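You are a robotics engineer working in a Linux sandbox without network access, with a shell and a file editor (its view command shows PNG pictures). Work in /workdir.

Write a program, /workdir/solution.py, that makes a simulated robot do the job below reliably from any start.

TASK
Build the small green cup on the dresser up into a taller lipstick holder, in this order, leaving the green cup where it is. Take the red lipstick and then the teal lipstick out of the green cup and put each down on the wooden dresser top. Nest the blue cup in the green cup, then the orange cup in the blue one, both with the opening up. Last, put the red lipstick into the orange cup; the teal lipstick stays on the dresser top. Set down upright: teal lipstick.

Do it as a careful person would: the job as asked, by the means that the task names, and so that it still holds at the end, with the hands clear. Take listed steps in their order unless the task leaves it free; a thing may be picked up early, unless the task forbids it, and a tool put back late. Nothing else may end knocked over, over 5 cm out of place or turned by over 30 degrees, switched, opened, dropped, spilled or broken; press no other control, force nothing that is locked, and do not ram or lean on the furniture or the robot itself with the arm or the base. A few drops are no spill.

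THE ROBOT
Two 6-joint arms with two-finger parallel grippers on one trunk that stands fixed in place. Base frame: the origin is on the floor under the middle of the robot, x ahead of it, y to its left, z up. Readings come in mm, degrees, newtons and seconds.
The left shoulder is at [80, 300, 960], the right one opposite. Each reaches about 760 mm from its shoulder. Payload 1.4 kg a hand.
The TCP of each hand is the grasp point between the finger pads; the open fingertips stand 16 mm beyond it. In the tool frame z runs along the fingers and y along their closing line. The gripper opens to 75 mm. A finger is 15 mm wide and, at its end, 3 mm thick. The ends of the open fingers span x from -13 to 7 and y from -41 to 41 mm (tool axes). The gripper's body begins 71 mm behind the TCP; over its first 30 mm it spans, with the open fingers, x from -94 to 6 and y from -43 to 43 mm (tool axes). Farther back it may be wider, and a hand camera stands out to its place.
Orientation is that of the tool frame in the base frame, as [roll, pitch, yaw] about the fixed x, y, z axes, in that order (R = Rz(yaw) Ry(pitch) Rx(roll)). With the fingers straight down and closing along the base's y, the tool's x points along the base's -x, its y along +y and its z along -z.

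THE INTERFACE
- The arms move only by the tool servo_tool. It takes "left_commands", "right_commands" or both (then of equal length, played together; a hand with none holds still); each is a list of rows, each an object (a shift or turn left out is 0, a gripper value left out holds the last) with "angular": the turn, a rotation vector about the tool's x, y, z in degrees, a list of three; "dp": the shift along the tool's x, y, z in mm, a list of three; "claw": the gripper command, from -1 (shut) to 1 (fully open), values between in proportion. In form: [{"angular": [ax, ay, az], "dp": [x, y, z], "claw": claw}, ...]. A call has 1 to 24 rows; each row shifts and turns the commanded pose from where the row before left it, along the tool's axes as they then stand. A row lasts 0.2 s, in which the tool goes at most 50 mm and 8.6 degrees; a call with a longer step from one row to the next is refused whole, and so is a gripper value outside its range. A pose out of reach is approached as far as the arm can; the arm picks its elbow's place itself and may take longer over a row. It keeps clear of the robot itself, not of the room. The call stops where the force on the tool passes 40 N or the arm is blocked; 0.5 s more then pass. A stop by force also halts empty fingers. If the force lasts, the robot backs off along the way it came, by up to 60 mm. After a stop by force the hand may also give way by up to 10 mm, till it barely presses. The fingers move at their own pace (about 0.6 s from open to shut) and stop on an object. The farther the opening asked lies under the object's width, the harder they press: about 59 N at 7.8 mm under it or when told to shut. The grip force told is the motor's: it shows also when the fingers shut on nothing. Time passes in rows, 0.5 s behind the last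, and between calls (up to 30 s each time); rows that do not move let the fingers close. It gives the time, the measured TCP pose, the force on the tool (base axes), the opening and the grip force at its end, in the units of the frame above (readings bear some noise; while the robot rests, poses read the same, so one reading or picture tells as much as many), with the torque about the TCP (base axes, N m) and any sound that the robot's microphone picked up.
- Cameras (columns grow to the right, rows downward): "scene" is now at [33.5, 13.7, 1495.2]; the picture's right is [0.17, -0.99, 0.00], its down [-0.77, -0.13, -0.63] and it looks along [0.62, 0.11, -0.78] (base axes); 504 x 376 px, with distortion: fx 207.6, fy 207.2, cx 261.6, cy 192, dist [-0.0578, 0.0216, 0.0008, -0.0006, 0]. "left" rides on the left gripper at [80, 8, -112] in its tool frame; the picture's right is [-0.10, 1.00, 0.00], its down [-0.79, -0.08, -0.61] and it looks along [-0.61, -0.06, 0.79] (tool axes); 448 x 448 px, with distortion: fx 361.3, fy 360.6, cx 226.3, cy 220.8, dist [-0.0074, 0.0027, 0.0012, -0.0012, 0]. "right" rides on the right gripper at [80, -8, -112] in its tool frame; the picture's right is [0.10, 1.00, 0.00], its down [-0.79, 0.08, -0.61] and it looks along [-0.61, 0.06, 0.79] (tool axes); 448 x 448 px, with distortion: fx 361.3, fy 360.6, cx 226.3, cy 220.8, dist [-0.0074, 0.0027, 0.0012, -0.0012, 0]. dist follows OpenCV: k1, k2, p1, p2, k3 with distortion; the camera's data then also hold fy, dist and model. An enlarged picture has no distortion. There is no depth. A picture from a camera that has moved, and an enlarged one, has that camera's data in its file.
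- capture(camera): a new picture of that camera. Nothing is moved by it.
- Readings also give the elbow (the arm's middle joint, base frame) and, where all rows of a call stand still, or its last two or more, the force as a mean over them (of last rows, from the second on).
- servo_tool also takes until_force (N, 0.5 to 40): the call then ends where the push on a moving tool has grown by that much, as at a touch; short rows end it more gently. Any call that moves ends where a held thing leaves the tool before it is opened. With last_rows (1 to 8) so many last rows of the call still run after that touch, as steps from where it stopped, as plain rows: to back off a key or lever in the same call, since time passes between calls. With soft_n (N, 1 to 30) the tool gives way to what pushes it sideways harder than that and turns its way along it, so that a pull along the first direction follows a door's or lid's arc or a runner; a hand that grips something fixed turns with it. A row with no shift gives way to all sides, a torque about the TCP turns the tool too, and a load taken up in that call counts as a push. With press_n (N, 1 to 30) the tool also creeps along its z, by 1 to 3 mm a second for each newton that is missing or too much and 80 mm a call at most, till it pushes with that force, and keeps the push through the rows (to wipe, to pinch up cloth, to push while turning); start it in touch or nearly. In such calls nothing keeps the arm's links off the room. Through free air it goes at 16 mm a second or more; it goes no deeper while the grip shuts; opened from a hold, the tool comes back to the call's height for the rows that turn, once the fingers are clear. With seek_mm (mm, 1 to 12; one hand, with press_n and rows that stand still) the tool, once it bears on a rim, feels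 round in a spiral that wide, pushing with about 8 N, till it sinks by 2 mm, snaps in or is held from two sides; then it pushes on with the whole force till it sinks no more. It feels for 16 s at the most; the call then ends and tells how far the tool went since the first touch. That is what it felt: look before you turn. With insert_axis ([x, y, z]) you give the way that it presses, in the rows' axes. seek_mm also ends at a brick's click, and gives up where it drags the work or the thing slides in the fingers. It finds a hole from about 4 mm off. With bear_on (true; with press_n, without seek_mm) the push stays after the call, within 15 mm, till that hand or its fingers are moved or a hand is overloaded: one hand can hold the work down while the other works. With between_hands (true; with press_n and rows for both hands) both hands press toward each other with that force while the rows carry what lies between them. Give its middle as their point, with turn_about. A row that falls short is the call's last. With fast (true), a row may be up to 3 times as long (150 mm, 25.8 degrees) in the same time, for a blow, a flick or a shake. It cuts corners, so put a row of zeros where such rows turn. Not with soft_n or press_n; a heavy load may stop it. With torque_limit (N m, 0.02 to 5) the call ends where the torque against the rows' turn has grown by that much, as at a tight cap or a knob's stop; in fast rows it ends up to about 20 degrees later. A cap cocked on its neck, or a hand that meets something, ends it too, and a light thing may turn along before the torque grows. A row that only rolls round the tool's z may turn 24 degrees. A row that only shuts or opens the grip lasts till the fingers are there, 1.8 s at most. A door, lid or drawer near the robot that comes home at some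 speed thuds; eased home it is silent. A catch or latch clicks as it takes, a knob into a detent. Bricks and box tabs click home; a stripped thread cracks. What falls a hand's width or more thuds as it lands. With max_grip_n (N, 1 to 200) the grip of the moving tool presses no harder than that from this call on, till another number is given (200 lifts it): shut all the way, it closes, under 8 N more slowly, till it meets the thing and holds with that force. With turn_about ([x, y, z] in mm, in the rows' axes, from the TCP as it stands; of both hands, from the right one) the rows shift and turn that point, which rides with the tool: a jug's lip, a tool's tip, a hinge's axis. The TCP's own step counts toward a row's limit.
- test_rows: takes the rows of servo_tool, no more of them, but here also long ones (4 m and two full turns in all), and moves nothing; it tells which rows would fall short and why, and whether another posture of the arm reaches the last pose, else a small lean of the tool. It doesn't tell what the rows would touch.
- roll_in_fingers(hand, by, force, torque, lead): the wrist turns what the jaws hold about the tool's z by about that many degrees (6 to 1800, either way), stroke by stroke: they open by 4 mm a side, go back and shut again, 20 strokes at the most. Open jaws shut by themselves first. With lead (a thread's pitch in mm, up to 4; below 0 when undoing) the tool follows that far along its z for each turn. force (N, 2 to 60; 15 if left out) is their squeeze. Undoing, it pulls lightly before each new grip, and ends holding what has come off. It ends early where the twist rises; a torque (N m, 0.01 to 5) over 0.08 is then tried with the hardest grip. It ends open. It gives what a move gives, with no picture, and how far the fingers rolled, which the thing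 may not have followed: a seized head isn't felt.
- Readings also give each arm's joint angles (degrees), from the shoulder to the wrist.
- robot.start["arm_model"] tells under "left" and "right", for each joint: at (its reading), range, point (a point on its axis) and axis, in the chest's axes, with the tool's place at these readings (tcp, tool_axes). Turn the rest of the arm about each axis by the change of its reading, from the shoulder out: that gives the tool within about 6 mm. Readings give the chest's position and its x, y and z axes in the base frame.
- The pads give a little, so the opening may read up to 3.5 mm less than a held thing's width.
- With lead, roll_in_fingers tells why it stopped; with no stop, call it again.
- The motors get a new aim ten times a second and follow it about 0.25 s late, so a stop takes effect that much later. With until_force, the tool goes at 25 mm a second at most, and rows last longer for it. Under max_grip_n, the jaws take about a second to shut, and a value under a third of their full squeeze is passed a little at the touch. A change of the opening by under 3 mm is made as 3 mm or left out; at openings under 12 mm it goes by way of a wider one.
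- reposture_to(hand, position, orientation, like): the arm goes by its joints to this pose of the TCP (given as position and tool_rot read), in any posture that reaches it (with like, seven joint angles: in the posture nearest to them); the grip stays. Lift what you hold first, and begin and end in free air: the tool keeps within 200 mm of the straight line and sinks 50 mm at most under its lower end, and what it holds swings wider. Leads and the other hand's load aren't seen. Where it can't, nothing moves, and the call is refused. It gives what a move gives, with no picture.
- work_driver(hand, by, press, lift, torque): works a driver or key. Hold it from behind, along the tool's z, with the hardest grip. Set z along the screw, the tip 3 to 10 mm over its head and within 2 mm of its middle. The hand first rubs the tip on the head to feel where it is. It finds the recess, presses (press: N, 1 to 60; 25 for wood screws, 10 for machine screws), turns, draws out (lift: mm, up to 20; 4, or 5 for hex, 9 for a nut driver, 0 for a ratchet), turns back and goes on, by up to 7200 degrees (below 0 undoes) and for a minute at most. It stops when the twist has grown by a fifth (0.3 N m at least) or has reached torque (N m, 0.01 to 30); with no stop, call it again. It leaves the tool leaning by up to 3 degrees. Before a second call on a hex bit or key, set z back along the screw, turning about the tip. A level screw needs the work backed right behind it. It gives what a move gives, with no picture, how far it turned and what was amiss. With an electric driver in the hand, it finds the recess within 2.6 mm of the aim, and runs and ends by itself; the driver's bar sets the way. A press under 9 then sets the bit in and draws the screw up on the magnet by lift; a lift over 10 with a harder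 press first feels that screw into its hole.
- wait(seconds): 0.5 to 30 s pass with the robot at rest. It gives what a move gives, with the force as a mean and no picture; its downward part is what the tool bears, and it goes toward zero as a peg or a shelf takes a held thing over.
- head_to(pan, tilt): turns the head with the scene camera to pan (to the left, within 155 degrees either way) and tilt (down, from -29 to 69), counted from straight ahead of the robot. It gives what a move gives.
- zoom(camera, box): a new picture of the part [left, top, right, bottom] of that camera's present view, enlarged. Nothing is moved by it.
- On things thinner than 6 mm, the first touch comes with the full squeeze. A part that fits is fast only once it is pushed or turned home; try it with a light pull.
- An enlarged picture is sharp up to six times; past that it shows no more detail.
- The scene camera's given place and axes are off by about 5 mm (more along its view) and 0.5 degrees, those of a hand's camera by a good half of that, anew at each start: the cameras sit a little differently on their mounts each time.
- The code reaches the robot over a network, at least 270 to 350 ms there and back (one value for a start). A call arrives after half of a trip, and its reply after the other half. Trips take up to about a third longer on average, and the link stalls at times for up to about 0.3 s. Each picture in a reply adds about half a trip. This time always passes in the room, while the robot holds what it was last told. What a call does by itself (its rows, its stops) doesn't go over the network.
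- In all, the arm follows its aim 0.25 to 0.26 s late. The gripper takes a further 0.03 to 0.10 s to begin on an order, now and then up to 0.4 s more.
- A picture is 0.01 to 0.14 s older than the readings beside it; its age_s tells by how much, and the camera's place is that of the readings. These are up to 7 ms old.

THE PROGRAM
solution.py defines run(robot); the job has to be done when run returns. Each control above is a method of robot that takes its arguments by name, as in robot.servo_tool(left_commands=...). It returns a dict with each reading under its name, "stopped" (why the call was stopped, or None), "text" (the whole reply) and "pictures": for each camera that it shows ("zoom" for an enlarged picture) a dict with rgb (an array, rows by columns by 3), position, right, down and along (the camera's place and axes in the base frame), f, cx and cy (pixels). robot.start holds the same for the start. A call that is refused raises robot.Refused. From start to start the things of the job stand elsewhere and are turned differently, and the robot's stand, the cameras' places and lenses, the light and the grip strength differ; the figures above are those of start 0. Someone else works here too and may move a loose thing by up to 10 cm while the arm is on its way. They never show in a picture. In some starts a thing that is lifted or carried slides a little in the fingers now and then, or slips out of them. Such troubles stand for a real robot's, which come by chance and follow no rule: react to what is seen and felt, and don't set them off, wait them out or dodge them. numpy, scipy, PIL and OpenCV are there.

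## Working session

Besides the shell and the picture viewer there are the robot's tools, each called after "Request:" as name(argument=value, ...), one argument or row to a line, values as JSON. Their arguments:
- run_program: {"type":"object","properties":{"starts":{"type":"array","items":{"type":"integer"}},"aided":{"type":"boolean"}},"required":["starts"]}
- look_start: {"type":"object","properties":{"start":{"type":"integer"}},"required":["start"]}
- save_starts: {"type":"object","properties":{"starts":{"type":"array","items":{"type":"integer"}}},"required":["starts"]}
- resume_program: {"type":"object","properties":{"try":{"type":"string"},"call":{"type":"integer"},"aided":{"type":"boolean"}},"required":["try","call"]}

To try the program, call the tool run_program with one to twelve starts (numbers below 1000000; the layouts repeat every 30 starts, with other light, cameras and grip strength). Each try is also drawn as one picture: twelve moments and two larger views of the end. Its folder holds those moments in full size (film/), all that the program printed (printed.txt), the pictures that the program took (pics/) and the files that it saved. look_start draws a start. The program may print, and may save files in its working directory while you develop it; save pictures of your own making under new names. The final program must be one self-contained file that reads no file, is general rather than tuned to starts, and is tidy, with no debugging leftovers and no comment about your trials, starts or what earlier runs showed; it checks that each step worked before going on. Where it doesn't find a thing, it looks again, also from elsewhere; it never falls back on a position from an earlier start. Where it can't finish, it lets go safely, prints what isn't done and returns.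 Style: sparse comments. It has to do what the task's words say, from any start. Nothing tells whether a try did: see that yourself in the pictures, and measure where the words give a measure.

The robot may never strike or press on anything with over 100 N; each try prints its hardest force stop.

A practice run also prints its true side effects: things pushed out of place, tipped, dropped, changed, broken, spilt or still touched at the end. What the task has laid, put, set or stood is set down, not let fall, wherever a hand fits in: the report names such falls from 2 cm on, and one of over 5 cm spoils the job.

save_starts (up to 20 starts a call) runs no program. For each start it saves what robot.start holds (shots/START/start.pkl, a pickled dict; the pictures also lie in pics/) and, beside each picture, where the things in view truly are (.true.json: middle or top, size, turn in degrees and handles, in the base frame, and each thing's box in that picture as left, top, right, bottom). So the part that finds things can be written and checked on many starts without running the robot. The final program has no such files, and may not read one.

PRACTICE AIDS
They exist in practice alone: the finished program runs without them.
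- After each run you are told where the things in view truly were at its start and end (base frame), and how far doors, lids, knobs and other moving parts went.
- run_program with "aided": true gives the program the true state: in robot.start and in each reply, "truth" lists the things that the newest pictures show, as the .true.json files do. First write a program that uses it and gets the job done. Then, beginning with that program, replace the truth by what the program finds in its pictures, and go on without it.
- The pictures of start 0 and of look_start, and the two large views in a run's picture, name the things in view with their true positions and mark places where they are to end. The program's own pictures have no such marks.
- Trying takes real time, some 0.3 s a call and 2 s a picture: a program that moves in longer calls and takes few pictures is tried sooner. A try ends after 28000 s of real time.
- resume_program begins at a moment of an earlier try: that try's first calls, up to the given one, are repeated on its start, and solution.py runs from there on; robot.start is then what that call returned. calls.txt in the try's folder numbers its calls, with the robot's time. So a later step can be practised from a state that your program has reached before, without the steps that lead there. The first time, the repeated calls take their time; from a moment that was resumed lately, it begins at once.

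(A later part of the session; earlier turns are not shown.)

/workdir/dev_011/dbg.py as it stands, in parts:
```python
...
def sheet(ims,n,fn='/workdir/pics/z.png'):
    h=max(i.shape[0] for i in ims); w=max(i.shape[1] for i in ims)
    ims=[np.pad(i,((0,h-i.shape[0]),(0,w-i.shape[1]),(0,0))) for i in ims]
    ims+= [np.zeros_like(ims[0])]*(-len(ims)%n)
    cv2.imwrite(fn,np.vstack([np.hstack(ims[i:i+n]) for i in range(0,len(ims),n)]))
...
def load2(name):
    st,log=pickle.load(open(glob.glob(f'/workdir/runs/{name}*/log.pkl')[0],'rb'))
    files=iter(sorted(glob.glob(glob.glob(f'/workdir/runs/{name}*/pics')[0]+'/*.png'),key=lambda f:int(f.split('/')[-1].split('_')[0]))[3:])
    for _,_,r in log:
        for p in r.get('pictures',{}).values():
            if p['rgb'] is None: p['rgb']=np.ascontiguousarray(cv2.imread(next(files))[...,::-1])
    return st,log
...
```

Request:
run_program(
  starts=[3002,3008,3023,3000,3013,3014,3026,3016,3009,3010,3011,3012],
)

```text
start 3002: the program ran to its end; ended at 341 s after 187 calls; force stops 0; side effects: none; picture: runs/013_start3002/film.png
truly, at the start (base frame, mm): dressing counter top [630.0, -50.0, 840.0], turned -90.0 degrees; dosing cup middle [574.0, 247.0, 870.0], turned -172.0 degrees; stacking cup middle [664.0, 136.0, 865.0], turned -169.0 degrees; stacking cup middle [630.0, -126.0, 865.0], turned -50.0 degrees; hairbrush middle [610.0, -298.0, 854.0], turned -10.0 degrees; face cloth middle [630.0, 421.0, 846.0], its own corners [[546.0, 477.0, 843.0], [546.0, 473.0, 849.0], [723.0, 449.0, 849.0], [723.0, 453.0, 843.0]], 53% lying open; lid middle [662.0, 147.0, 897.0], turned -169.0 degrees; lid middle [666.0, 125.0, 897.0], turned -169.0 degrees; dresser left top drawer middle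 [724.0, 517.0, 723.0], slid to 0.0 (shut 0.0, open 335.0); hair dryer middle [857.0, -188.0, 876.0], turned -90.0 degrees; dresser middle top drawer middle [724.0, -50.0, 723.0], slid to 0.0 (shut 0.0, open 335.0)
truly, at the end (base frame, mm): dressing counter top [630.0, -50.0, 840.0], turned -90.0 degrees; lipstick middle [667.0, 305.0, 874.0], turned -147.0 degrees; dosing cup middle [663.0, 136.0, 895.0], turned 174.0 degrees; stacking cup middle [664.0, 136.0, 865.0], turned -170.0 degrees; stacking cup middle [662.0, 136.0, 926.0], turned -44.0 degrees; hairbrush middle [610.0, -298.0, 854.0], turned -10.0 degrees; face cloth middle [630.0, 421.0, 846.0], its own corners [[546.0, 477.0, 843.0], [546.0, 473.0, 849.0], [723.0, 449.0, 849.0], [723.0, 453.0, 843.0]], 53% lying open; lid middle [667.0, 305.0, 891.0], turned -147.0 degrees; lid middle [658.0, 137.0, 958.0], turned -147.0 degrees
truly, parts that move: dresser left top drawer slides from 0 (shut) to 335 (open) mm: 0 at the start, 0 to 0 on the way, 0 at the end; dresser middle top drawer slides from 0 (shut) to 335 (open) mm: 0 at the start, 0 to 0 on the way, 0 at the end; steriliser button slides from 0 (shut) to 3 (open) mm: -0 at the start, -0 to -0 on the way, -0 at the end; bottle steriliser lid turns from 0 (shut) to 100 (open) degrees: -0 at the start, -0 to -0 on the way, -0 at the end; bottle warmer button slides from 0 (shut) to 3 (open) mm: -0 at the start, -0 to -0 on the way, -0 at the end; hair dryer switch turns from 0 (shut) to 18 (open) degrees: -0 at the start, -0 to -0 on the way, -0 at the end; hot towel cabinet door turns from 0 (shut) to 110 (open) degrees: 0 at the start, 0 to 0 on the way, 0 at the end; hot towel cabinet switch turns from 0 (shut) to 18 (open) degrees: -0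 at the start, -0 to -0 on the way, -0 at the end
108 Looking again: the orange one is not seen in the hand.
130 Looking again: the orange one is not where it was.

start 3008: the program ran to its end; ended at 285 s after 156 calls; force stops 0; side effects: none; picture: runs/013_start3008/film.png
truly, at the start (base frame, mm): dressing counter top [580.0, -100.0, 840.0], turned -90.0 degrees; dosing cup middle [526.0, 115.0, 870.0], turned -152.0 degrees; stacking cup middle [638.0, 72.0, 865.0], turned 156.0 degrees; stacking cup middle [562.0, -171.0, 865.0], turned 101.0 degrees; hairbrush middle [560.0, -348.0, 854.0], turned -10.0 degrees; face cloth middle [580.0, 371.0, 846.0], its own corners [[496.0, 427.0, 843.0], [496.0, 423.0, 849.0], [673.0, 399.0, 849.0], [673.0, 403.0, 843.0]], 53% lying open; lid middle [643.0, 83.0, 897.0], turned 156.0 degrees; lid middle [633.0, 61.0, 897.0], turned 156.0 degrees; face cloth middle [580.0, 581.0, 846.0], its own corners [[484.0, 613.0, 843.0], [485.0, 610.0, 849.0], [662.0, 633.0, 849.0], [661.0, 636.0, 843.0]], 53% lying open; dresser left top drawer middle [674.0, 467.0, 723.0], slid to 0.0 (shut 0.0, open 335.0); dresser middle top drawer middle [674.0, -100.0, 723.0], slid to 0.0 (shut 0.0, open 335.0); hair dryer middle [807.0, -238.0, 876.0], turned -90.0 degrees; bottle steriliser middle [797.0, 291.0, 945.0], turned -102.0 degrees; hot towel cabinet door middle [689.0, 578.0, 981.0], turned to 0.0 degrees (shut 0.0, open 110.0); bottle steriliser lid middle [798.0, 290.0, 1058.0], turned to -0.0 degrees (shut 0.0, open 100.0)
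truly, at the end (base frame, mm): lipstick middle [632.0, 74.0, 941.0], turned 134.0 degrees; dressing counter top [580.0, -100.0, 840.0], turned -90.0 degrees; lipstick middle [646.0, 156.0, 874.0], turned -175.0 degrees; dosing cup middle [633.0, 72.0, 895.0], turned -152.0 degrees; stacking cup middle [634.0, 72.0, 865.0], turned 154.0 degrees; stacking cup middle [633.0, 73.0, 926.0], turned 97.0 degrees; hairbrush middle [560.0, -348.0, 854.0], turned -10.0 degrees; face cloth middle [580.0, 371.0, 846.0], its own corners [[496.0, 427.0, 843.0], [496.0, 423.0, 849.0], [673.0, 399.0, 849.0], [673.0, 403.0, 843.0]], 53% lying open; face cloth middle [580.0, 581.0, 846.0], its own corners [[484.0, 613.0, 843.0], [485.0, 610.0, 849.0], [662.0, 633.0, 849.0], [661.0, 636.0, 843.0]], 53% lying open; lid middle [646.0, 156.0, 891.0], turned -175.0 degrees; hot towel cabinet switch middle [696.0, 470.0, 867.0], turned to -0.0 degrees (shut 0.0, open 18.0); lid middle [632.0, 75.0, 958.0], turned 134.0 degrees
truly, parts that move: dresser left top drawer slides from 0 (shut) to 335 (open) mm: 0 at the start, 0 to 0 on the way, 0 at the end; dresser middle top drawer slides from 0 (shut) to 335 (open) mm: 0 at the start, 0 to 0 on the way, 0 at the end; hot towel cabinet door turns from 0 (shut) to 110 (open) degrees: 0 at the start, 0 to 0 on the way, 0 at the end; bottle steriliser lid turns from 0 (shut) to 100 (open) degrees: -0 at the start, -0 to -0 on the way, -0 at the end; hot towel cabinet switch turns from 0 (shut) to 18 (open) degrees: -0 at the start, -0 to -0 on the way, -0 at the end; steriliser button slides from 0 (shut) to 3 (open) mm: -0 at the start, -0 to -0 on the way, -0 at the end; dresser middle second drawer slides from 0 (shut) to 335 (open) mm: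 0 at the start, 0 to 0 on the way, 0 at the end; bottle warmer button slides from 0 (shut) to 3 (open) mm: -0 at the start, -0 to -0 on the way, -0 at the end
94 Looking again: the orange one is not where it was.

start 3023: the program ran to its end; ended at 286 s after 153 calls; force stops 0; side effects: none; picture: runs/013_start3023/film.png
truly, at the start (base frame, mm): dressing counter top [630.0, -100.0, 840.0], turned -90.0 degrees; dosing cup middle [579.0, 251.0, 870.0], turned 23.0 degrees; stacking cup middle [683.0, 59.0, 865.0], turned -13.0 degrees; stacking cup middle [583.0, -78.0, 865.0], turned 72.0 degrees; hairbrush middle [610.0, -348.0, 854.0], turned -10.0 degrees; face cloth middle [630.0, 371.0, 846.0], its own corners [[546.0, 427.0, 843.0], [546.0, 423.0, 849.0], [723.0, 399.0, 849.0], [723.0, 403.0, 843.0]], 53% lying open; lid middle [686.0, 70.0, 897.0], turned -13.0 degrees; face cloth middle [630.0, 581.0, 846.0], its own corners [[534.0, 613.0, 843.0], [535.0, 610.0, 849.0], [712.0, 633.0, 849.0], [711.0, 636.0, 843.0]], 53% lying open; lid middle [680.0, 48.0, 897.0], turned -13.0 degrees; dresser left top drawer middle [724.0, 467.0, 723.0], slid to 0.0 (shut 0.0, open 335.0); dresser middle top drawer middle [724.0, -100.0, 723.0], slid to 0.0 (shut 0.0, open 335.0); hair dryer middle [857.0, -238.0, 876.0], turned -90.0 degrees; bottle steriliser middle [847.0, 291.0, 945.0], turned -102.0 degrees
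truly, at the end (base frame, mm): dressing counter top [630.0, -100.0, 840.0], turned -90.0 degrees; lipstick middle [697.0, -59.0, 874.0], turned -5.0 degrees; dosing cup middle [682.0, 58.0, 894.0], turned 1.0 degrees; stacking cup middle [682.0, 57.0, 865.0], turned -12.0 degrees; stacking cup middle [681.0, 58.0, 932.0], turned 87.0 degrees; hairbrush middle [610.0, -348.0, 854.0], turned -10.0 degrees; face cloth middle [630.0, 371.0, 846.0], its own corners [[546.0, 427.0, 843.0], [546.0, 423.0, 849.0], [723.0, 399.0, 849.0], [723.0, 403.0, 843.0]], 53% lying open; face cloth middle [630.0, 581.0, 846.0], its own corners [[534.0, 613.0, 843.0], [535.0, 610.0, 849.0], [712.0, 633.0, 849.0], [711.0, 636.0, 843.0]], 53% lying open
truly, parts that move: dresser left top drawer slides from 0 (shut) to 335 (open) mm: 0 at the start, 0 to 0 on the way, 0 at the end; dresser middle top drawer slides from 0 (shut) to 335 (open) mm: 0 at the start, 0 to 0 on the way, 0 at the end; bottle steriliser lid turns from 0 (shut) to 100 (open) degrees: -0 at the start, -0 to -0 on the way, -0 at the end; hair dryer switch turns from 0 (shut) to 18 (open) degrees: -0 at the start, -0 to -0 on the way, -0 at the end; bottle warmer button slides from 0 (shut) to 3 (open) mm: -0 at the start, -0 to -0 on the way, -0 at the end; hot towel cabinet switch turns from 0 (shut) to 18 (open) degrees: -0 at the start, -0 to -0 on the way, -0 at the end; steriliser button slides from 0 (shut) to 3 (open) mm: -0 at the start, -0 to -0 on the way, -0 at the end; dresser middle second drawer slides from 0 (shut) to 335 (open) mm: 0 at the start, 0 to 0 on the way, 0 at the end
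41 Looking again: the teal one is harder to reach than it seemed.

start 3000: the program ran to its end; ended at 265 s after 143 calls; force stops 0; side effects: none; picture: runs/013_start3000/film.png
truly, at the start (base frame, mm): dressing counter top [630.0, -50.0, 840.0], turned -90.0 degrees; dosing cup middle [667.0, 269.0, 870.0], turned -137.0 degrees; stacking cup middle [649.0, 127.0, 865.0], turned -119.0 degrees; stacking cup middle [586.0, -38.0, 865.0], turned -26.0 degrees; hairbrush middle [610.0, -298.0, 854.0], turned -10.0 degrees; face cloth middle [630.0, 421.0, 846.0], its own corners [[546.0, 477.0, 843.0], [546.0, 473.0, 849.0], [723.0, 449.0, 849.0], [723.0, 453.0, 843.0]], 53% lying open; lid middle [639.0, 133.0, 897.0], turned -119.0 degrees; lid middle [659.0, 121.0, 897.0], turned -119.0 degrees; dresser left top drawer middle [724.0, 517.0, 723.0], slid to 0.0 (shut 0.0, open 335.0); hair dryer middle [857.0, -188.0, 876.0], turned -90.0 degrees; dresser middle top drawer middle [724.0, -50.0, 723.0], slid to 0.0 (shut 0.0, open 335.0); bottle steriliser middle [847.0, 341.0, 945.0], turned -102.0 degrees
truly, at the end (base frame, mm): dressing counter top [630.0, -50.0, 840.0], turned -90.0 degrees; lipstick middle [751.0, 241.0, 874.0], turned -95.0 degrees; dosing cup middle [646.0, 128.0, 894.0], turned -154.0 degrees; stacking cup middle [646.0, 128.0, 865.0], turned -120.0 degrees; stacking cup middle [646.0, 129.0, 925.0], turned -11.0 degrees; hairbrush middle [610.0, -298.0, 854.0], turned -10.0 degrees; face cloth middle [630.0, 421.0, 846.0], its own corners [[546.0, 477.0, 843.0], [546.0, 473.0, 849.0], [723.0, 449.0, 849.0], [723.0, 453.0, 843.0]], 53% lying open; lid middle [646.0, 128.0, 957.0], turned -137.0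 degrees
truly, parts that move: dresser left top drawer slides from 0 (shut) to 335 (open) mm: 0 at the start, 0 to 0 on the way, 0 at the end; dresser middle top drawer slides from 0 (shut) to 335 (open) mm: 0 at the start, 0 to 0 on the way, 0 at the end; steriliser button slides from 0 (shut) to 3 (open) mm: -0 at the start, -0 to -0 on the way, -0 at the end; bottle steriliser lid turns from 0 (shut) to 100 (open) degrees: -0 at the start, -0 to -0 on the way, -0 at the end; bottle warmer button slides from 0 (shut) to 3 (open) mm: -0 at the start, -0 to -0 on the way, -0 at the end; hair dryer switch turns from 0 (shut) to 18 (open) degrees: -0 at the start, -0 to -0 on the way, -0 at the end; dresser middle second drawer slides from 0 (shut) to 335 (open) mm: 0 at the start, 0 to 0 on the way, 0 at the end; hot towel cabinet door turns from 0 (shut) to 110 (open) degrees: 0 at the start, 0 to 0 on the way, 0 at the end

start 3013: the program ran to its end; ended at 424 s after 373 calls; force stops 0; side effects: none; picture: runs/013_start3013/film.png
truly, at the start (base frame, mm): dressing counter top [630.0, -100.0, 840.0], turned -90.0 degrees; dosing cup middle [679.0, 233.0, 870.0], turned -97.0 degrees; stacking cup middle [688.0, -8.0, 865.0], turned 19.0 degrees; stacking cup middle [596.0, -197.0, 865.0], turned 5.0 degrees; hairbrush middle [610.0, -348.0, 854.0], turned -10.0 degrees; face cloth middle [630.0, 371.0, 846.0], its own corners [[546.0, 427.0, 843.0], [546.0, 423.0, 849.0], [723.0, 399.0, 849.0], [723.0, 403.0, 843.0]], 53% lying open; face cloth middle [630.0, 581.0, 846.0], its own corners [[534.0, 613.0, 843.0], [535.0, 610.0, 849.0], [712.0, 633.0, 849.0], [711.0, 636.0, 843.0]], 53% lying open; dresser left top drawer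 middle [724.0, 467.0, 723.0], slid to 0.0 (shut 0.0, open 335.0); lid middle [692.0, -19.0, 897.0], turned 19.0 degrees; lid middle [684.0, 3.0, 897.0], turned 19.0 degrees; dresser middle top drawer middle [724.0, -100.0, 723.0], slid to 0.0 (shut 0.0, open 335.0); hair dryer middle [857.0, -238.0, 876.0], turned -90.0 degrees; bottle steriliser middle [847.0, 291.0, 945.0], turned -102.0 degrees
truly, at the end (base frame, mm): lipstick middle [626.0, 66.0, 874.0], turned 57.0 degrees; dressing counter top [630.0, -100.0, 840.0], turned -90.0 degrees; lipstick middle [720.0, 80.0, 874.0], turned 35.0 degrees; dosing cup middle [679.0, 233.0, 870.0], turned -97.0 degrees; stacking cup middle [688.0, -8.0, 865.0], turned 20.0 degrees; stacking cup middle [596.0, -197.0, 865.0], turned 5.0 degrees; hairbrush middle [610.0, -348.0, 854.0], turned -10.0 degrees; face cloth middle [630.0, 371.0, 846.0], its own corners [[546.0, 427.0, 843.0], [546.0, 423.0, 849.0], [723.0, 399.0, 849.0], [723.0, 403.0, 843.0]], 53% lying open; face cloth middle [630.0, 581.0, 846.0], its own corners [[534.0, 613.0, 843.0], [535.0, 610.0, 849.0], [712.0, 633.0, 849.0], [711.0, 636.0, 843.0]], 53% lying open; lid middle [626.0, 66.0, 891.0], turned 57.0 degrees
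truly, parts that move: dresser left top drawer slides from 0 (shut) to 335 (open) mm: 0 at the start, 0 to 0 on the way, 0 at the end; dresser middle top drawer slides from 0 (shut) to 335 (open) mm: 0 at the start, 0 to 0 on the way, 0 at the end; bottle steriliser lid turns from 0 (shut) to 100 (open) degrees: -0 at the start, -0 to -0 on the way, -0 at the end; dresser middle second drawer slides from 0 (shut) to 335 (open) mm: 0 at the start, 0 to 0 on the way, 0 at the end; bottle warmer button slides from 0 (shut) to 3 (open) mm: -0 at the start, -0 to -0 on the way, -0 at the end; steriliser button slides from 0 (shut) to 3 (open) mm: -0 at the start, -0 to -0 on the way, -0 at the end; hair dryer switch turns from 0 (shut) to 18 (open) degrees: -0 at the start, -0 to -0 on the way, -0 at the end
29 Looking again: the red one is not where it was.
65 Looking again: the red one is not where it was.
95 Looking again: the red one is not where it was.
225 Looking again: no hand can take the blue one.
249 Looking again: no hand can take the blue one.
273 Looking again: no hand can take the blue one.
298 Looking again: no hand can take the blue one.
322 Looking again: no hand can take the blue one.
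348 Looking again: no hand can take the blue one.
373 Looking again: no hand can take the blue one.

start 3014: the program ran to its end; ended at 369 s after 222 calls; force stops 0; side effects: none; picture: runs/013_start3014/film.png
truly, at the start (base frame, mm): dressing counter top [630.0, -50.0, 840.0], turned -90.0 degrees; dosing cup middle [658.0, 254.0, 870.0], turned -143.0 degrees; stacking cup middle [692.0, 24.0, 865.0], turned 17.0 degrees; stacking cup middle [556.0, -74.0, 865.0], turned 12.0 degrees; hairbrush middle [610.0, -298.0, 854.0], turned -10.0 degrees; face cloth middle [630.0, 421.0, 846.0], its own corners [[546.0, 477.0, 843.0], [546.0, 473.0, 849.0], [723.0, 449.0, 849.0], [723.0, 453.0, 843.0]], 53% lying open; lid middle [689.0, 35.0, 897.0], turned 17.0 degrees; lid middle [695.0, 13.0, 897.0], turned 17.0 degrees; clip-in hair piece middle [622.0, -653.0, 841.0], its own corners [[587.0, -540.0, 841.0], [580.0, -761.0, 841.0], [650.0, -766.0, 842.0], [657.0, -545.0, 841.0]], 100% lying open; dresser left top drawer middle [724.0, 517.0, 723.0], slid to 0.0 (shut 0.0, open 335.0); hair dryer middle [857.0, -188.0, 876.0], turned -90.0 degrees; dresser middle top drawer middle [724.0, -50.0, 723.0], slid to 0.0 (shut 0.0, open 335.0); bottle steriliser middle [847.0, 341.0, 945.0], turned -102.0 degrees
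truly, at the end (base frame, mm): dressing counter top [630.0, -50.0, 840.0], turned -90.0 degrees; lipstick middle [642.0, -89.0, 874.0], turned 10.0 degrees; dosing cup middle [685.0, 25.0, 894.0], turned -167.0 degrees; stacking cup middle [685.0, 25.0, 865.0], turned 16.0 degrees; stacking cup middle [684.0, 25.0, 925.0], turned 46.0 degrees; hairbrush middle [610.0, -298.0, 854.0], turned -10.0 degrees; face cloth middle [630.0, 421.0, 846.0], its own corners [[546.0, 477.0, 843.0], [546.0, 473.0, 849.0], [723.0, 449.0, 849.0], [723.0, 453.0, 843.0]], 53% lying open; lid middle [642.0, -89.0, 891.0], turned 10.0 degrees
truly, parts that move: dresser left top drawer slides from 0 (shut) to 335 (open) mm: 0 at the start, 0 to 0 on the way, 0 at the end; dresser middle top drawer slides from 0 (shut) to 335 (open) mm: 0 at the start, 0 to 0 on the way, 0 at the end; steriliser button slides from 0 (shut) to 3 (open) mm: -0 at the start, -0 to -0 on the way, -0 at the end; bottle steriliser lid turns from 0 (shut) to 100 (open) degrees: -0 at the start, -0 to -0 on the way, -0 at the end; bottle warmer button slides from 0 (shut) to 3 (open) mm: -0 at the start, -0 to -0 on the way, -0 at the end; dresser middle second drawer slides from 0 (shut) to 335 (open) mm: 0 at the start, 0 to 0 on the way, 0 at the end; hot towel cabinet door turns from 0 (shut) to 110 (open) degrees: 0 at the start, 0 to 0 on the way, 0 at the end; hair dryer switch turns from 0 (shut) to 18 (open) degrees: -0 at the start, -0 to -0 on the way, -0 at the end
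141 Looking again: the orange one has met something on its way down.
147 Looking again: the orange one is not seen in the hand.

start 3026: the program ran to its end; ended at 265 s after 148 calls; force stops 0; side effects: none; picture: runs/013_start3026/film.png
truly, at the start (base frame, mm): dressing counter top [580.0, -100.0, 840.0], turned -90.0 degrees; dosing cup middle [552.0, 245.0, 870.0], turned 116.0 degrees; stacking cup middle [657.0, 126.0, 865.0], turned 12.0 degrees; stacking cup middle [614.0, -105.0, 865.0], turned -107.0 degrees; hairbrush middle [560.0, -348.0, 854.0], turned -10.0 degrees; face cloth middle [580.0, 371.0, 846.0], its own corners [[496.0, 427.0, 843.0], [496.0, 423.0, 849.0], [673.0, 399.0, 849.0], [673.0, 403.0, 843.0]], 53% lying open; lid middle [655.0, 137.0, 897.0], turned 12.0 degrees; lid middle [659.0, 115.0, 897.0], turned 12.0 degrees; face cloth middle [580.0, 581.0, 846.0], its own corners [[484.0, 613.0, 843.0], [485.0, 610.0, 849.0], [662.0, 633.0, 849.0], [661.0, 636.0, 843.0]], 53% lying open; dresser left top drawer middle [674.0, 467.0, 723.0], slid to 0.0 (shut 0.0, open 335.0); hair dryer middle [807.0, -238.0, 876.0], turned -90.0 degrees; dresser middle top drawer middle [674.0, -100.0, 723.0], slid to 0.0 (shut 0.0, open 335.0); bottle steriliser middle [797.0, 291.0, 945.0], turned -102.0 degrees; hot towel cabinet door middle [689.0, 578.0, 981.0], turned to 0.0 degrees (shut 0.0, open 110.0); hair dryer switch middle [814.0, -190.0, 877.0], turned to -0.0 degrees (shut 0.0, open 18.0); bottle steriliser lid middle [798.0, 290.0, 1058.0], turned to -0.0 degrees (shut 0.0, open 100.0)
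truly, at the end (base frame, mm): dressing counter top [580.0, -100.0, 840.0], turned -90.0 degrees; lipstick middle [551.0, 52.0, 874.0], turned 6.0 degrees; dosing cup middle [657.0, 124.0, 894.0], turned 108.0 degrees; stacking cup middle [657.0, 123.0, 865.0], turned 11.0 degrees; stacking cup middle [658.0, 125.0, 931.0], turned -85.0 degrees; hairbrush middle [560.0, -348.0, 854.0], turned -10.0 degrees; face cloth middle [580.0, 371.0, 846.0], its own corners [[496.0, 427.0, 843.0], [496.0, 423.0, 849.0], [673.0, 399.0, 849.0], [673.0, 403.0, 843.0]], 53% lying open; face cloth middle [580.0, 581.0, 846.0], its own corners [[484.0, 613.0, 843.0], [485.0, 610.0, 849.0], [662.0, 633.0, 849.0], [661.0, 636.0, 843.0]], 53% lying open; lid middle [551.0, 52.0, 891.0], turned 6.0 degrees; steriliser button middle [695.0, 284.0, 866.0], slid to -0.0 (shut 0.0, open 3.0); lid middle [654.0, 126.0, 963.0], turned 59.0 degrees; hot towel cabinet switch middle [696.0, 470.0, 867.0], turned to -0.0 degrees (shut 0.0, open 18.0)
truly, parts that move: dresser left top drawer slides from 0 (shut) to 335 (open) mm: 0 at the start, 0 to 0 on the way, 0 at the end; dresser middle top drawer slides from 0 (shut) to 335 (open) mm: 0 at the start, 0 to 0 on the way, 0 at the end; hot towel cabinet door turns from 0 (shut) to 110 (open) degrees: 0 at the start, 0 to 0 on the way, 0 at the end; hair dryer switch turns from 0 (shut) to 18 (open) degrees: -0 at the start, -0 to -0 on the way, -0 at the end; bottle steriliser lid turns from 0 (shut) to 100 (open) degrees: -0 at the start, -0 to -0 on the way, -0 at the end; hot towel cabinet switch turns from 0 (shut) to 18 (open) degrees: -0 at the start, -0 to -0 on the way, -0 at the end; steriliser button slides from 0 (shut) to 3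 (open) mm: -0 at the start, -0 to -0 on the way, -0 at the end; bottle warmer button slides from 0 (shut) to 3 (open) mm: -0 at the start, -0 to -0 on the way, -0 at the end

start 3016: the program ran to its end; ended at 304 s after 172 calls; force stops 0; side effects: none; picture: runs/013_start3016/film.png
truly, at the start (base frame, mm): dressing counter top [630.0, -50.0, 840.0], turned -90.0 degrees; dosing cup middle [659.0, 191.0, 870.0], turned 175.0 degrees; stacking cup middle [657.0, 59.0, 865.0], turned -6.0 degrees; stacking cup middle [638.0, -72.0, 865.0], turned -139.0 degrees; hairbrush middle [610.0, -298.0, 854.0], turned -10.0 degrees; face cloth middle [630.0, 421.0, 846.0], its own corners [[546.0, 477.0, 843.0], [546.0, 473.0, 849.0], [723.0, 449.0, 849.0], [723.0, 453.0, 843.0]], 53% lying open; lid middle [658.0, 70.0, 897.0], turned -6.0 degrees; lid middle [656.0, 48.0, 897.0], turned -6.0 degrees; clip-in hair piece middle [622.0, -653.0, 841.0], its own corners [[587.0, -540.0, 841.0], [580.0, -761.0, 841.0], [650.0, -766.0, 842.0], [657.0, -545.0, 841.0]], 100% lying open; dresser left top drawer middle [724.0, 517.0, 723.0], slid to 0.0 (shut 0.0, open 335.0); hair dryer middle [857.0, -188.0, 876.0], turned -90.0 degrees; dresser middle top drawer middle [724.0, -50.0, 723.0], slid to 0.0 (shut 0.0, open 335.0)
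truly, at the end (base frame, mm): dressing counter top [630.0, -50.0, 840.0], turned -90.0 degrees; lipstick middle [725.0, -90.0, 874.0], turned -21.0 degrees; dosing cup middle [652.0, 59.0, 894.0], turned 159.0 degrees; stacking cup middle [652.0, 59.0, 865.0], turned -8.0 degrees; stacking cup middle [651.0, 59.0, 932.0], turned -144.0 degrees; hairbrush middle [610.0, -298.0, 854.0], turned -10.0 degrees; face cloth middle [630.0, 421.0, 846.0], its own corners [[546.0, 477.0, 843.0], [546.0, 473.0, 849.0], [723.0, 449.0, 849.0], [723.0, 453.0, 843.0]], 53% lying open; lid middle [647.0, 60.0, 964.0], turned 34.0 degrees
truly, parts that move: dresser left top drawer slides from 0 (shut) to 335 (open) mm: 0 at the start, 0 to 0 on the way, 0 at the end; dresser middle top drawer slides from 0 (shut) to 335 (open) mm: 0 at the start, 0 to 0 on the way, 0 at the end; bottle steriliser lid turns from 0 (shut) to 100 (open) degrees: -0 at the start, -0 to -0 on the way, -0 at the end; hair dryer switch turns from 0 (shut) to 18 (open) degrees: -0 at the start, -0 to -0 on the way, -0 at the end; bottle warmer button slides from 0 (shut) to 3 (open) mm: -0 at the start, -0 to -0 on the way, -0 at the end; dresser middle second drawer slides from 0 (shut) to 335 (open) mm: 0 at the start, 0 to 0 on the way, 0 at the end; demister button slides from 0 (shut) to 3 (open) mm: -0 at the start, -0 to -0 on the way, -0 at the end; straightener arm turns from 0 (shut) to 8 (open) degrees: -0 at the start, -0 to -0 on the way, -0 at the end

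start 3009: the program ran to its end; ended at 187 s after 182 calls; force stops 0; side effects: none; picture: runs/013_start3009/film.png
truly, at the start (base frame, mm): dressing counter top [630.0, -150.0, 840.0], turned -90.0 degrees; dosing cup middle [604.0, 215.0, 870.0], turned -118.0 degrees; stacking cup middle [647.0, 5.0, 865.0], turned 167.0 degrees; stacking cup middle [554.0, -212.0, 865.0], turned 174.0 degrees; hairbrush middle [610.0, -398.0, 854.0], turned -10.0 degrees; face cloth middle [630.0, 321.0, 846.0], its own corners [[546.0, 377.0, 843.0], [546.0, 373.0, 849.0], [723.0, 349.0, 849.0], [723.0, 353.0, 843.0]], 53% lying open; face cloth middle [630.0, 531.0, 846.0], its own corners [[534.0, 563.0, 843.0], [535.0, 560.0, 849.0], [712.0, 583.0, 849.0], [711.0, 586.0, 843.0]], 53% lying open; lid middle [649.0, 16.0, 897.0], turned 167.0 degrees; dresser left top drawer middle [724.0, 417.0, 723.0], slid to 0.0 (shut 0.0, open 335.0); lid middle [644.0, -6.0, 897.0], turned 167.0 degrees; dresser middle top drawer middle [724.0, -150.0, 723.0], slid to 0.0 (shut 0.0, open 335.0); hot towel cabinet door middle [739.0, 528.0, 981.0], turned to 0.0 degrees (shut 0.0, open 110.0); hair dryer middle [857.0, -288.0, 876.0], turned -90.0 degrees
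truly, at the end (base frame, mm): dressing counter top [630.0, -150.0, 840.0], turned -90.0 degrees; dosing cup middle [604.0, 215.0, 870.0], turned -118.0 degrees; stacking cup middle [647.0, 5.0, 865.0], turned 167.0 degrees; stacking cup middle [554.0, -212.0, 865.0], turned 174.0 degrees; hairbrush middle [610.0, -398.0, 854.0], turned -10.0 degrees; face cloth middle [630.0, 321.0, 846.0], its own corners [[546.0, 377.0, 843.0], [546.0, 373.0, 849.0], [723.0, 349.0, 849.0], [723.0, 353.0, 843.0]], 53% lying open; face cloth middle [630.0, 531.0, 846.0], its own corners [[534.0, 563.0, 843.0], [535.0, 560.0, 849.0], [712.0, 583.0, 849.0], [711.0, 586.0, 843.0]], 53% lying open
truly, parts that move: dresser left top drawer slides from 0 (shut) to 335 (open) mm: 0 at the start, 0 to 0 on the way, 0 at the end; dresser middle top drawer slides from 0 (shut) to 335 (open) mm: 0 at the start, 0 to 0 on the way, 0 at the end; hot towel cabinet door turns from 0 (shut) to 110 (open) degrees: 0 at the start, 0 to 0 on the way, 0 at the end
17 Looking again: the blue one is not to be seen.
32 Looking again: the blue one is not to be seen.
47 Looking again: the blue one is not to be seen.
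62 Looking again: the blue one is not to be seen.
77 Looking again: the blue one is not to be seen.
92 Looking again: the blue one is not to be seen.
107 Looking again: the blue one is not to be seen.
122 Looking again: the blue one is not to be seen.
137 Looking again: the blue one is not to be seen.
152 Looking again: the blue one is not to be seen.
167 Looking again: the blue one is not to be seen.
182 Looking again: the blue one is not to be seen.

start 3010: the program ran to its end; ended at 258 s after 146 calls; force stops 0; side effects: none; picture: runs/013_start3010/film.png
truly, at the start (base frame, mm): dressing counter top [580.0, -100.0, 840.0], turned -90.0 degrees; dosing cup middle [548.0, 231.0, 870.0], turned -174.0 degrees; stacking cup middle [537.0, 130.0, 865.0], turned -45.0 degrees; stacking cup middle [527.0, -129.0, 865.0], turned 11.0 degrees; hairbrush middle [560.0, -348.0, 854.0], turned -10.0 degrees; face cloth middle [580.0, 371.0, 846.0], its own corners [[496.0, 427.0, 843.0], [496.0, 423.0, 849.0], [673.0, 399.0, 849.0], [673.0, 403.0, 843.0]], 53% lying open; lid middle [545.0, 138.0, 897.0], turned -45.0 degrees; lid middle [529.0, 122.0, 897.0], turned -45.0 degrees; face cloth middle [580.0, 581.0, 846.0], its own corners [[484.0, 613.0, 843.0], [485.0, 610.0, 849.0], [662.0, 633.0, 849.0], [661.0, 636.0, 843.0]], 53% lying open; dresser left top drawer middle [674.0, 467.0, 723.0], slid to 0.0 (shut 0.0, open 335.0); hair dryer middle [807.0, -238.0, 876.0], turned -90.0 degrees; dresser middle top drawer middle [674.0, -100.0, 723.0], slid to 0.0 (shut 0.0, open 335.0); bottle steriliser middle [797.0, 291.0, 945.0], turned -102.0 degrees; hot towel cabinet door middle [689.0, 578.0, 981.0], turned to 0.0 degrees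 (shut 0.0, open 110.0); bottle steriliser lid middle [798.0, 290.0, 1058.0], turned to -0.0 degrees (shut 0.0, open 100.0); clip-in hair piece middle [572.0, -703.0, 841.0], its own corners [[537.0, -590.0, 841.0], [530.0, -811.0, 841.0], [600.0, -816.0, 842.0], [607.0, -595.0, 841.0]], 100% lying open
truly, at the end (base frame, mm): lipstick middle [537.0, 131.0, 945.0], turned -115.0 degrees; dressing counter top [580.0, -100.0, 840.0], turned -90.0 degrees; lipstick middle [609.0, 50.0, 874.0], turned -51.0 degrees; dosing cup middle [537.0, 131.0, 894.0], turned 168.0 degrees; stacking cup middle [537.0, 131.0, 865.0], turned -43.0 degrees; stacking cup middle [537.0, 132.0, 930.0], turned 34.0 degrees; hairbrush middle [560.0, -348.0, 854.0], turned -10.0 degrees; face cloth middle [580.0, 371.0, 846.0], its own corners [[496.0, 427.0, 843.0], [496.0, 423.0, 849.0], [673.0, 399.0, 849.0], [673.0, 403.0, 843.0]], 53% lying open; lid middle [537.0, 131.0, 962.0], turned -115.0 degrees; face cloth middle [580.0, 581.0, 846.0], its own corners [[484.0, 613.0, 843.0], [485.0, 610.0, 849.0], [662.0, 633.0, 849.0], [661.0, 636.0, 843.0]], 53% lying open; hot towel cabinet switch middle [696.0, 470.0, 867.0], turned to -0.0 degrees (shut 0.0, open 18.0); lid middle [609.0, 50.0, 891.0], turned -51.0 degrees; hot towel cabinet door middle [689.0, 578.0, 981.0], turned to 0.0 degrees (shut 0.0, open 110.0)
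truly, parts that move: dresser left top drawer slides from 0 (shut) to 335 (open) mm: 0 at the start, 0 to 0 on the way, 0 at the end; dresser middle top drawer slides from 0 (shut) to 335 (open) mm: 0 at the start, 0 to 0 on the way, 0 at the end; hot towel cabinet door turns from 0 (shut) to 110 (open) degrees: 0 at the start, 0 to 0 on the way, 0 at the end; bottle steriliser lid turns from 0 (shut) to 100 (open) degrees: -0 at the start, -0 to -0 on the way, -0 at the end; hot towel cabinet switch turns from 0 (shut) to 18 (open) degrees: -0 at the start, -0 to -0 on the way, -0 at the end; steriliser button slides from 0 (shut) to 3 (open) mm: -0 at the start, -0 to -0 on the way, -0 at the end; bottle warmer button slides from 0 (shut) to 3 (open) mm: -0 at the start, -0 to -0 on the way, -0 at the end; dresser middle second drawer slides from 0 (shut) to 335 (open) mm: 0 at the start, 0 to 0 on the way, 0 at the end

start 3011: the program ran to its end; ended at 252 s after 141 calls; force stops 0; side effects: none; picture: runs/013_start3011/film.png
truly, at the start (base frame, mm): dressing counter top [580.0, -100.0, 840.0], turned -90.0 degrees; dosing cup middle [558.0, 240.0, 870.0], turned -52.0 degrees; stacking cup middle [556.0, 40.0, 865.0], turned 44.0 degrees; stacking cup middle [627.0, -171.0, 865.0], turned -132.0 degrees; hairbrush middle [560.0, -348.0, 854.0], turned -10.0 degrees; face cloth middle [580.0, 371.0, 846.0], its own corners [[496.0, 427.0, 843.0], [496.0, 423.0, 849.0], [673.0, 399.0, 849.0], [673.0, 403.0, 843.0]], 53% lying open; lid middle [548.0, 48.0, 897.0], turned 44.0 degrees; lid middle [564.0, 32.0, 897.0], turned 44.0 degrees; face cloth middle [580.0, 581.0, 846.0], its own corners [[484.0, 613.0, 843.0], [485.0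, 610.0, 849.0], [662.0, 633.0, 849.0], [661.0, 636.0, 843.0]], 53% lying open; dresser left top drawer middle [674.0, 467.0, 723.0], slid to 0.0 (shut 0.0, open 335.0); hair dryer middle [807.0, -238.0, 876.0], turned -90.0 degrees; dresser middle top drawer middle [674.0, -100.0, 723.0], slid to 0.0 (shut 0.0, open 335.0); bottle steriliser middle [797.0, 291.0, 945.0], turned -102.0 degrees; hot towel cabinet door middle [689.0, 578.0, 981.0], turned to 0.0 degrees (shut 0.0, open 110.0); bottle steriliser lid middle [798.0, 290.0, 1058.0], turned to -0.0 degrees (shut 0.0, open 100.0); dresser left second drawer middle [672.0, 467.0, 577.0], slid to 0.0 (shut 0.0, open 335.0)
truly, at the end (base frame, mm): dressing counter top [580.0, -100.0, 840.0], turned -90.0 degrees; lipstick middle [670.0, -49.0, 874.0], turned 37.0 degrees; dosing cup middle [555.0, 42.0, 894.0], turned -67.0 degrees; stacking cup middle [556.0, 42.0, 865.0], turned 44.0 degrees; stacking cup middle [555.0, 42.0, 925.0], turned -105.0 degrees; hairbrush middle [560.0, -348.0, 854.0], turned -10.0 degrees; face cloth middle [580.0, 371.0, 846.0], its own corners [[496.0, 427.0, 843.0], [496.0, 423.0, 849.0], [673.0, 399.0, 849.0], [673.0, 403.0, 843.0]], 53% lying open; face cloth middle [580.0, 581.0, 846.0], its own corners [[484.0, 613.0, 843.0], [485.0, 610.0, 849.0], [662.0, 633.0, 849.0], [661.0, 636.0, 843.0]], 53% lying open; lid middle [550.0, 43.0, 957.0], turned 54.0 degrees
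truly, parts that move: dresser left top drawer slides from 0 (shut) to 335 (open) mm: 0 at the start, 0 to 0 on the way, 0 at the end; dresser middle top drawer slides from 0 (shut) to 335 (open) mm: 0 at the start, 0 to 0 on the way, 0 at the end; hot towel cabinet door turns from 0 (shut) to 110 (open) degrees: 0 at the start, 0 to 0 on the way, 0 at the end; bottle steriliser lid turns from 0 (shut) to 100 (open) degrees: -0 at the start, -0 to -0 on the way, -0 at the end; dresser left second drawer slides from 0 (shut) to 335 (open) mm: 0 at the start, 0 to 0 on the way, 0 at the end; steriliser button slides from 0 (shut) to 3 (open) mm: -0 at the start, -0 to -0 on the way, -0 at the end; hot towel cabinet switch turns from 0 (shut) to 18 (open) degrees: -0 at the start, -0 to -0 on the way, -0 at the end; hair dryer switch turns from 0 (shut) to 18 (open) degrees: -0 at the start, -0 to -0 on the way, -0 at the end

start 3012: the program ran to its end; ended at 285 s after 154 calls; force stops 0; side effects: none; picture: runs/013_start3012/film.png
truly, at the start (base frame, mm): dressing counter top [630.0, -150.0, 840.0], turned -90.0 degrees; dosing cup middle [683.0, 99.0, 870.0], turned -11.0 degrees; stacking cup middle [559.0, -64.0, 865.0], turned 82.0 degrees; stacking cup middle [670.0, -200.0, 865.0], turned 132.0 degrees; hairbrush middle [610.0, -398.0, 854.0], turned -10.0 degrees; face cloth middle [630.0, 321.0, 846.0], its own corners [[546.0, 377.0, 843.0], [546.0, 373.0, 849.0], [723.0, 349.0, 849.0], [723.0, 353.0, 843.0]], 53% lying open; lid middle [548.0, -62.0, 897.0], turned 82.0 degrees; lid middle [570.0, -65.0, 897.0], turned 82.0 degrees; face cloth middle [630.0, 531.0, 846.0], its own corners [[534.0, 563.0, 843.0],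 [535.0, 560.0, 849.0], [712.0, 583.0, 849.0], [711.0, 586.0, 843.0]], 53% lying open; dresser left top drawer middle [724.0, 417.0, 723.0], slid to 0.0 (shut 0.0, open 335.0); dresser middle top drawer middle [724.0, -150.0, 723.0], slid to 0.0 (shut 0.0, open 335.0); hair dryer middle [857.0, -288.0, 876.0], turned -90.0 degrees; hot towel cabinet door middle [739.0, 528.0, 981.0], turned to 0.0 degrees (shut 0.0, open 110.0)
truly, at the end (base frame, mm): lipstick middle [549.0, -63.0, 939.0], turned 97.0 degrees; dressing counter top [630.0, -150.0, 840.0], turned -90.0 degrees; lipstick middle [687.0, -1.0, 874.0], turned 100.0 degrees; dosing cup middle [554.0, -64.0, 894.0], turned -34.0 degrees; stacking cup middle [555.0, -64.0, 865.0], turned 84.0 degrees; stacking cup middle [553.0, -63.0, 924.0], turned 147.0 degrees; hairbrush middle [610.0, -398.0, 854.0], turned -10.0 degrees; face cloth middle [630.0, 321.0, 846.0], its own corners [[546.0, 377.0, 843.0], [546.0, 373.0, 849.0], [723.0, 349.0, 849.0], [723.0, 353.0, 843.0]], 53% lying open; lid middle [549.0, -62.0, 956.0], turned 97.0 degrees; face cloth middle [630.0, 531.0, 846.0], its own corners [[534.0, 563.0, 843.0], [535.0, 560.0, 849.0], [712.0, 583.0, 849.0], [711.0, 586.0, 843.0]], 53% lying open
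truly, parts that move: dresser left top drawer slides from 0 (shut) to 335 (open) mm: 0 at the start, 0 to 0 on the way, 0 at the end; dresser middle top drawer slides from 0 (shut) to 335 (open) mm: 0 at the start, 0 to 0 on the way, 0 at the end; hot towel cabinet door turns from 0 (shut) to 110 (open) degrees: 0 at the start, 0 to 0 on the way, 0 at the end; dresser middle second drawer slides from 0 (shut) to 335 (open) mm: 0 at the start, 0 to 0 on the way, 0 at the end; steriliser button slides from 0 (shut) to 3 (open) mm: -0 at the start, -0 to -0 on the way, -0 at the end; demister button slides from 0 (shut) to 3 (open) mm: -0 at the start, -0 to -0 on the way, -0 at the end; bottle warmer button slides from 0 (shut) to 3 (open) mm: -0 at the start, -0 to -0 on the way, -0 at the end; bottle steriliser lid turns from 0 (shut) to 100 (open) degrees: -0 at the start, -0 to -0 on the way, -0 at the end
```

```bash
cd /workdir/dev; cp ../solution.py sol_013.py; grep survey ../runs/013_start3009/trace.txt | head -1| cut -c1-300;  grep -v "    move" ../runs/013_start3013/trace.txt | head -9 | cut -c1-290; cat > t17.py <<'E'
from dbg import *
ims=[]
for a in sys.argv[1:]:
    run,ns=a.split(':'); st,log=load2(run)
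    for n in ns.split(','):
        for cam,p in log[int(n)-1][2].get('pictures',{}).items():
            im=np.ascontiguousarray(p['rgb'][::-1,::-1,::-1] if cam in('left','right') else p['rgb'][...,::-1])
            cv2.putText(im,run[-4:]+':'+n,(3,14),0,0.5,(0,255,255),1); ims.append(im)
sheet(ims,3)
E
python3 t17.py 013_start3009:6,7,8 013_start3013:6,7,8
```

```text
[17] survey green:None[642.8, 3.1, 864.6]/0/0.86 orange:None[548.2, -213.6, 864.1]/0/1.02 teal:green[644.3, 14.6, 883.3]/0/0.90 red:green[638.6, -8.2, 883.4]/0/0.99
[26] survey green:None[695.9, -9.1, 864.7]/0/0.86 orange:None[602.7, -198.1, 864.2]/0/1.03 teal:green[684.6, -19.4, 883.6]/15/0.75 red:green[690.4, 1.5, 883.7]/0/1.01 blue:None[588.9, -667.1, 867.6]/85/0.54
[29]   look False [656.1, -44.1, 972.7] az 52 tilt 70 err [-3.3, -0.9, -10.3] sc [0.08, 0.83, 0.13] chi 0 n [15.0, 39.0, 32.0]
  [29] take setback: the red one is not where it was 
Looking again: the red one is not where it was.
[57] survey green:None[695.7, -9.3, 864.8]/0/0.87 orange:None[602.7, -198.1, 864.1]/0/1.01 teal:green[686.6, -19.4, 883.7]/15/0.76 red:green[690.2, 1.3, 883.8]/0/1.02 blue:None[593.0, -667.0, 867.6]/85/0.55
[60]   look None [673.2, -28.1, 986.7] az 60 tilt 75 err [-2.6, -0.7, -10.2]
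[62]   look True [674.9, -17.2, 946.7] az 61 tilt 76 err [-6.9, -3.4, -9.2] sc [0.45, 0.89] chi 1 n [102.0, 45.0]
[65]   look False [685.2, -7.7, 921.8] az 60 tilt 75 err [-7.0, -3.5, -9.4] sc [0.23, 0.83] chi 0 n [81.0, 42.0]
  [65] take setback: the red one is not where it was 
```

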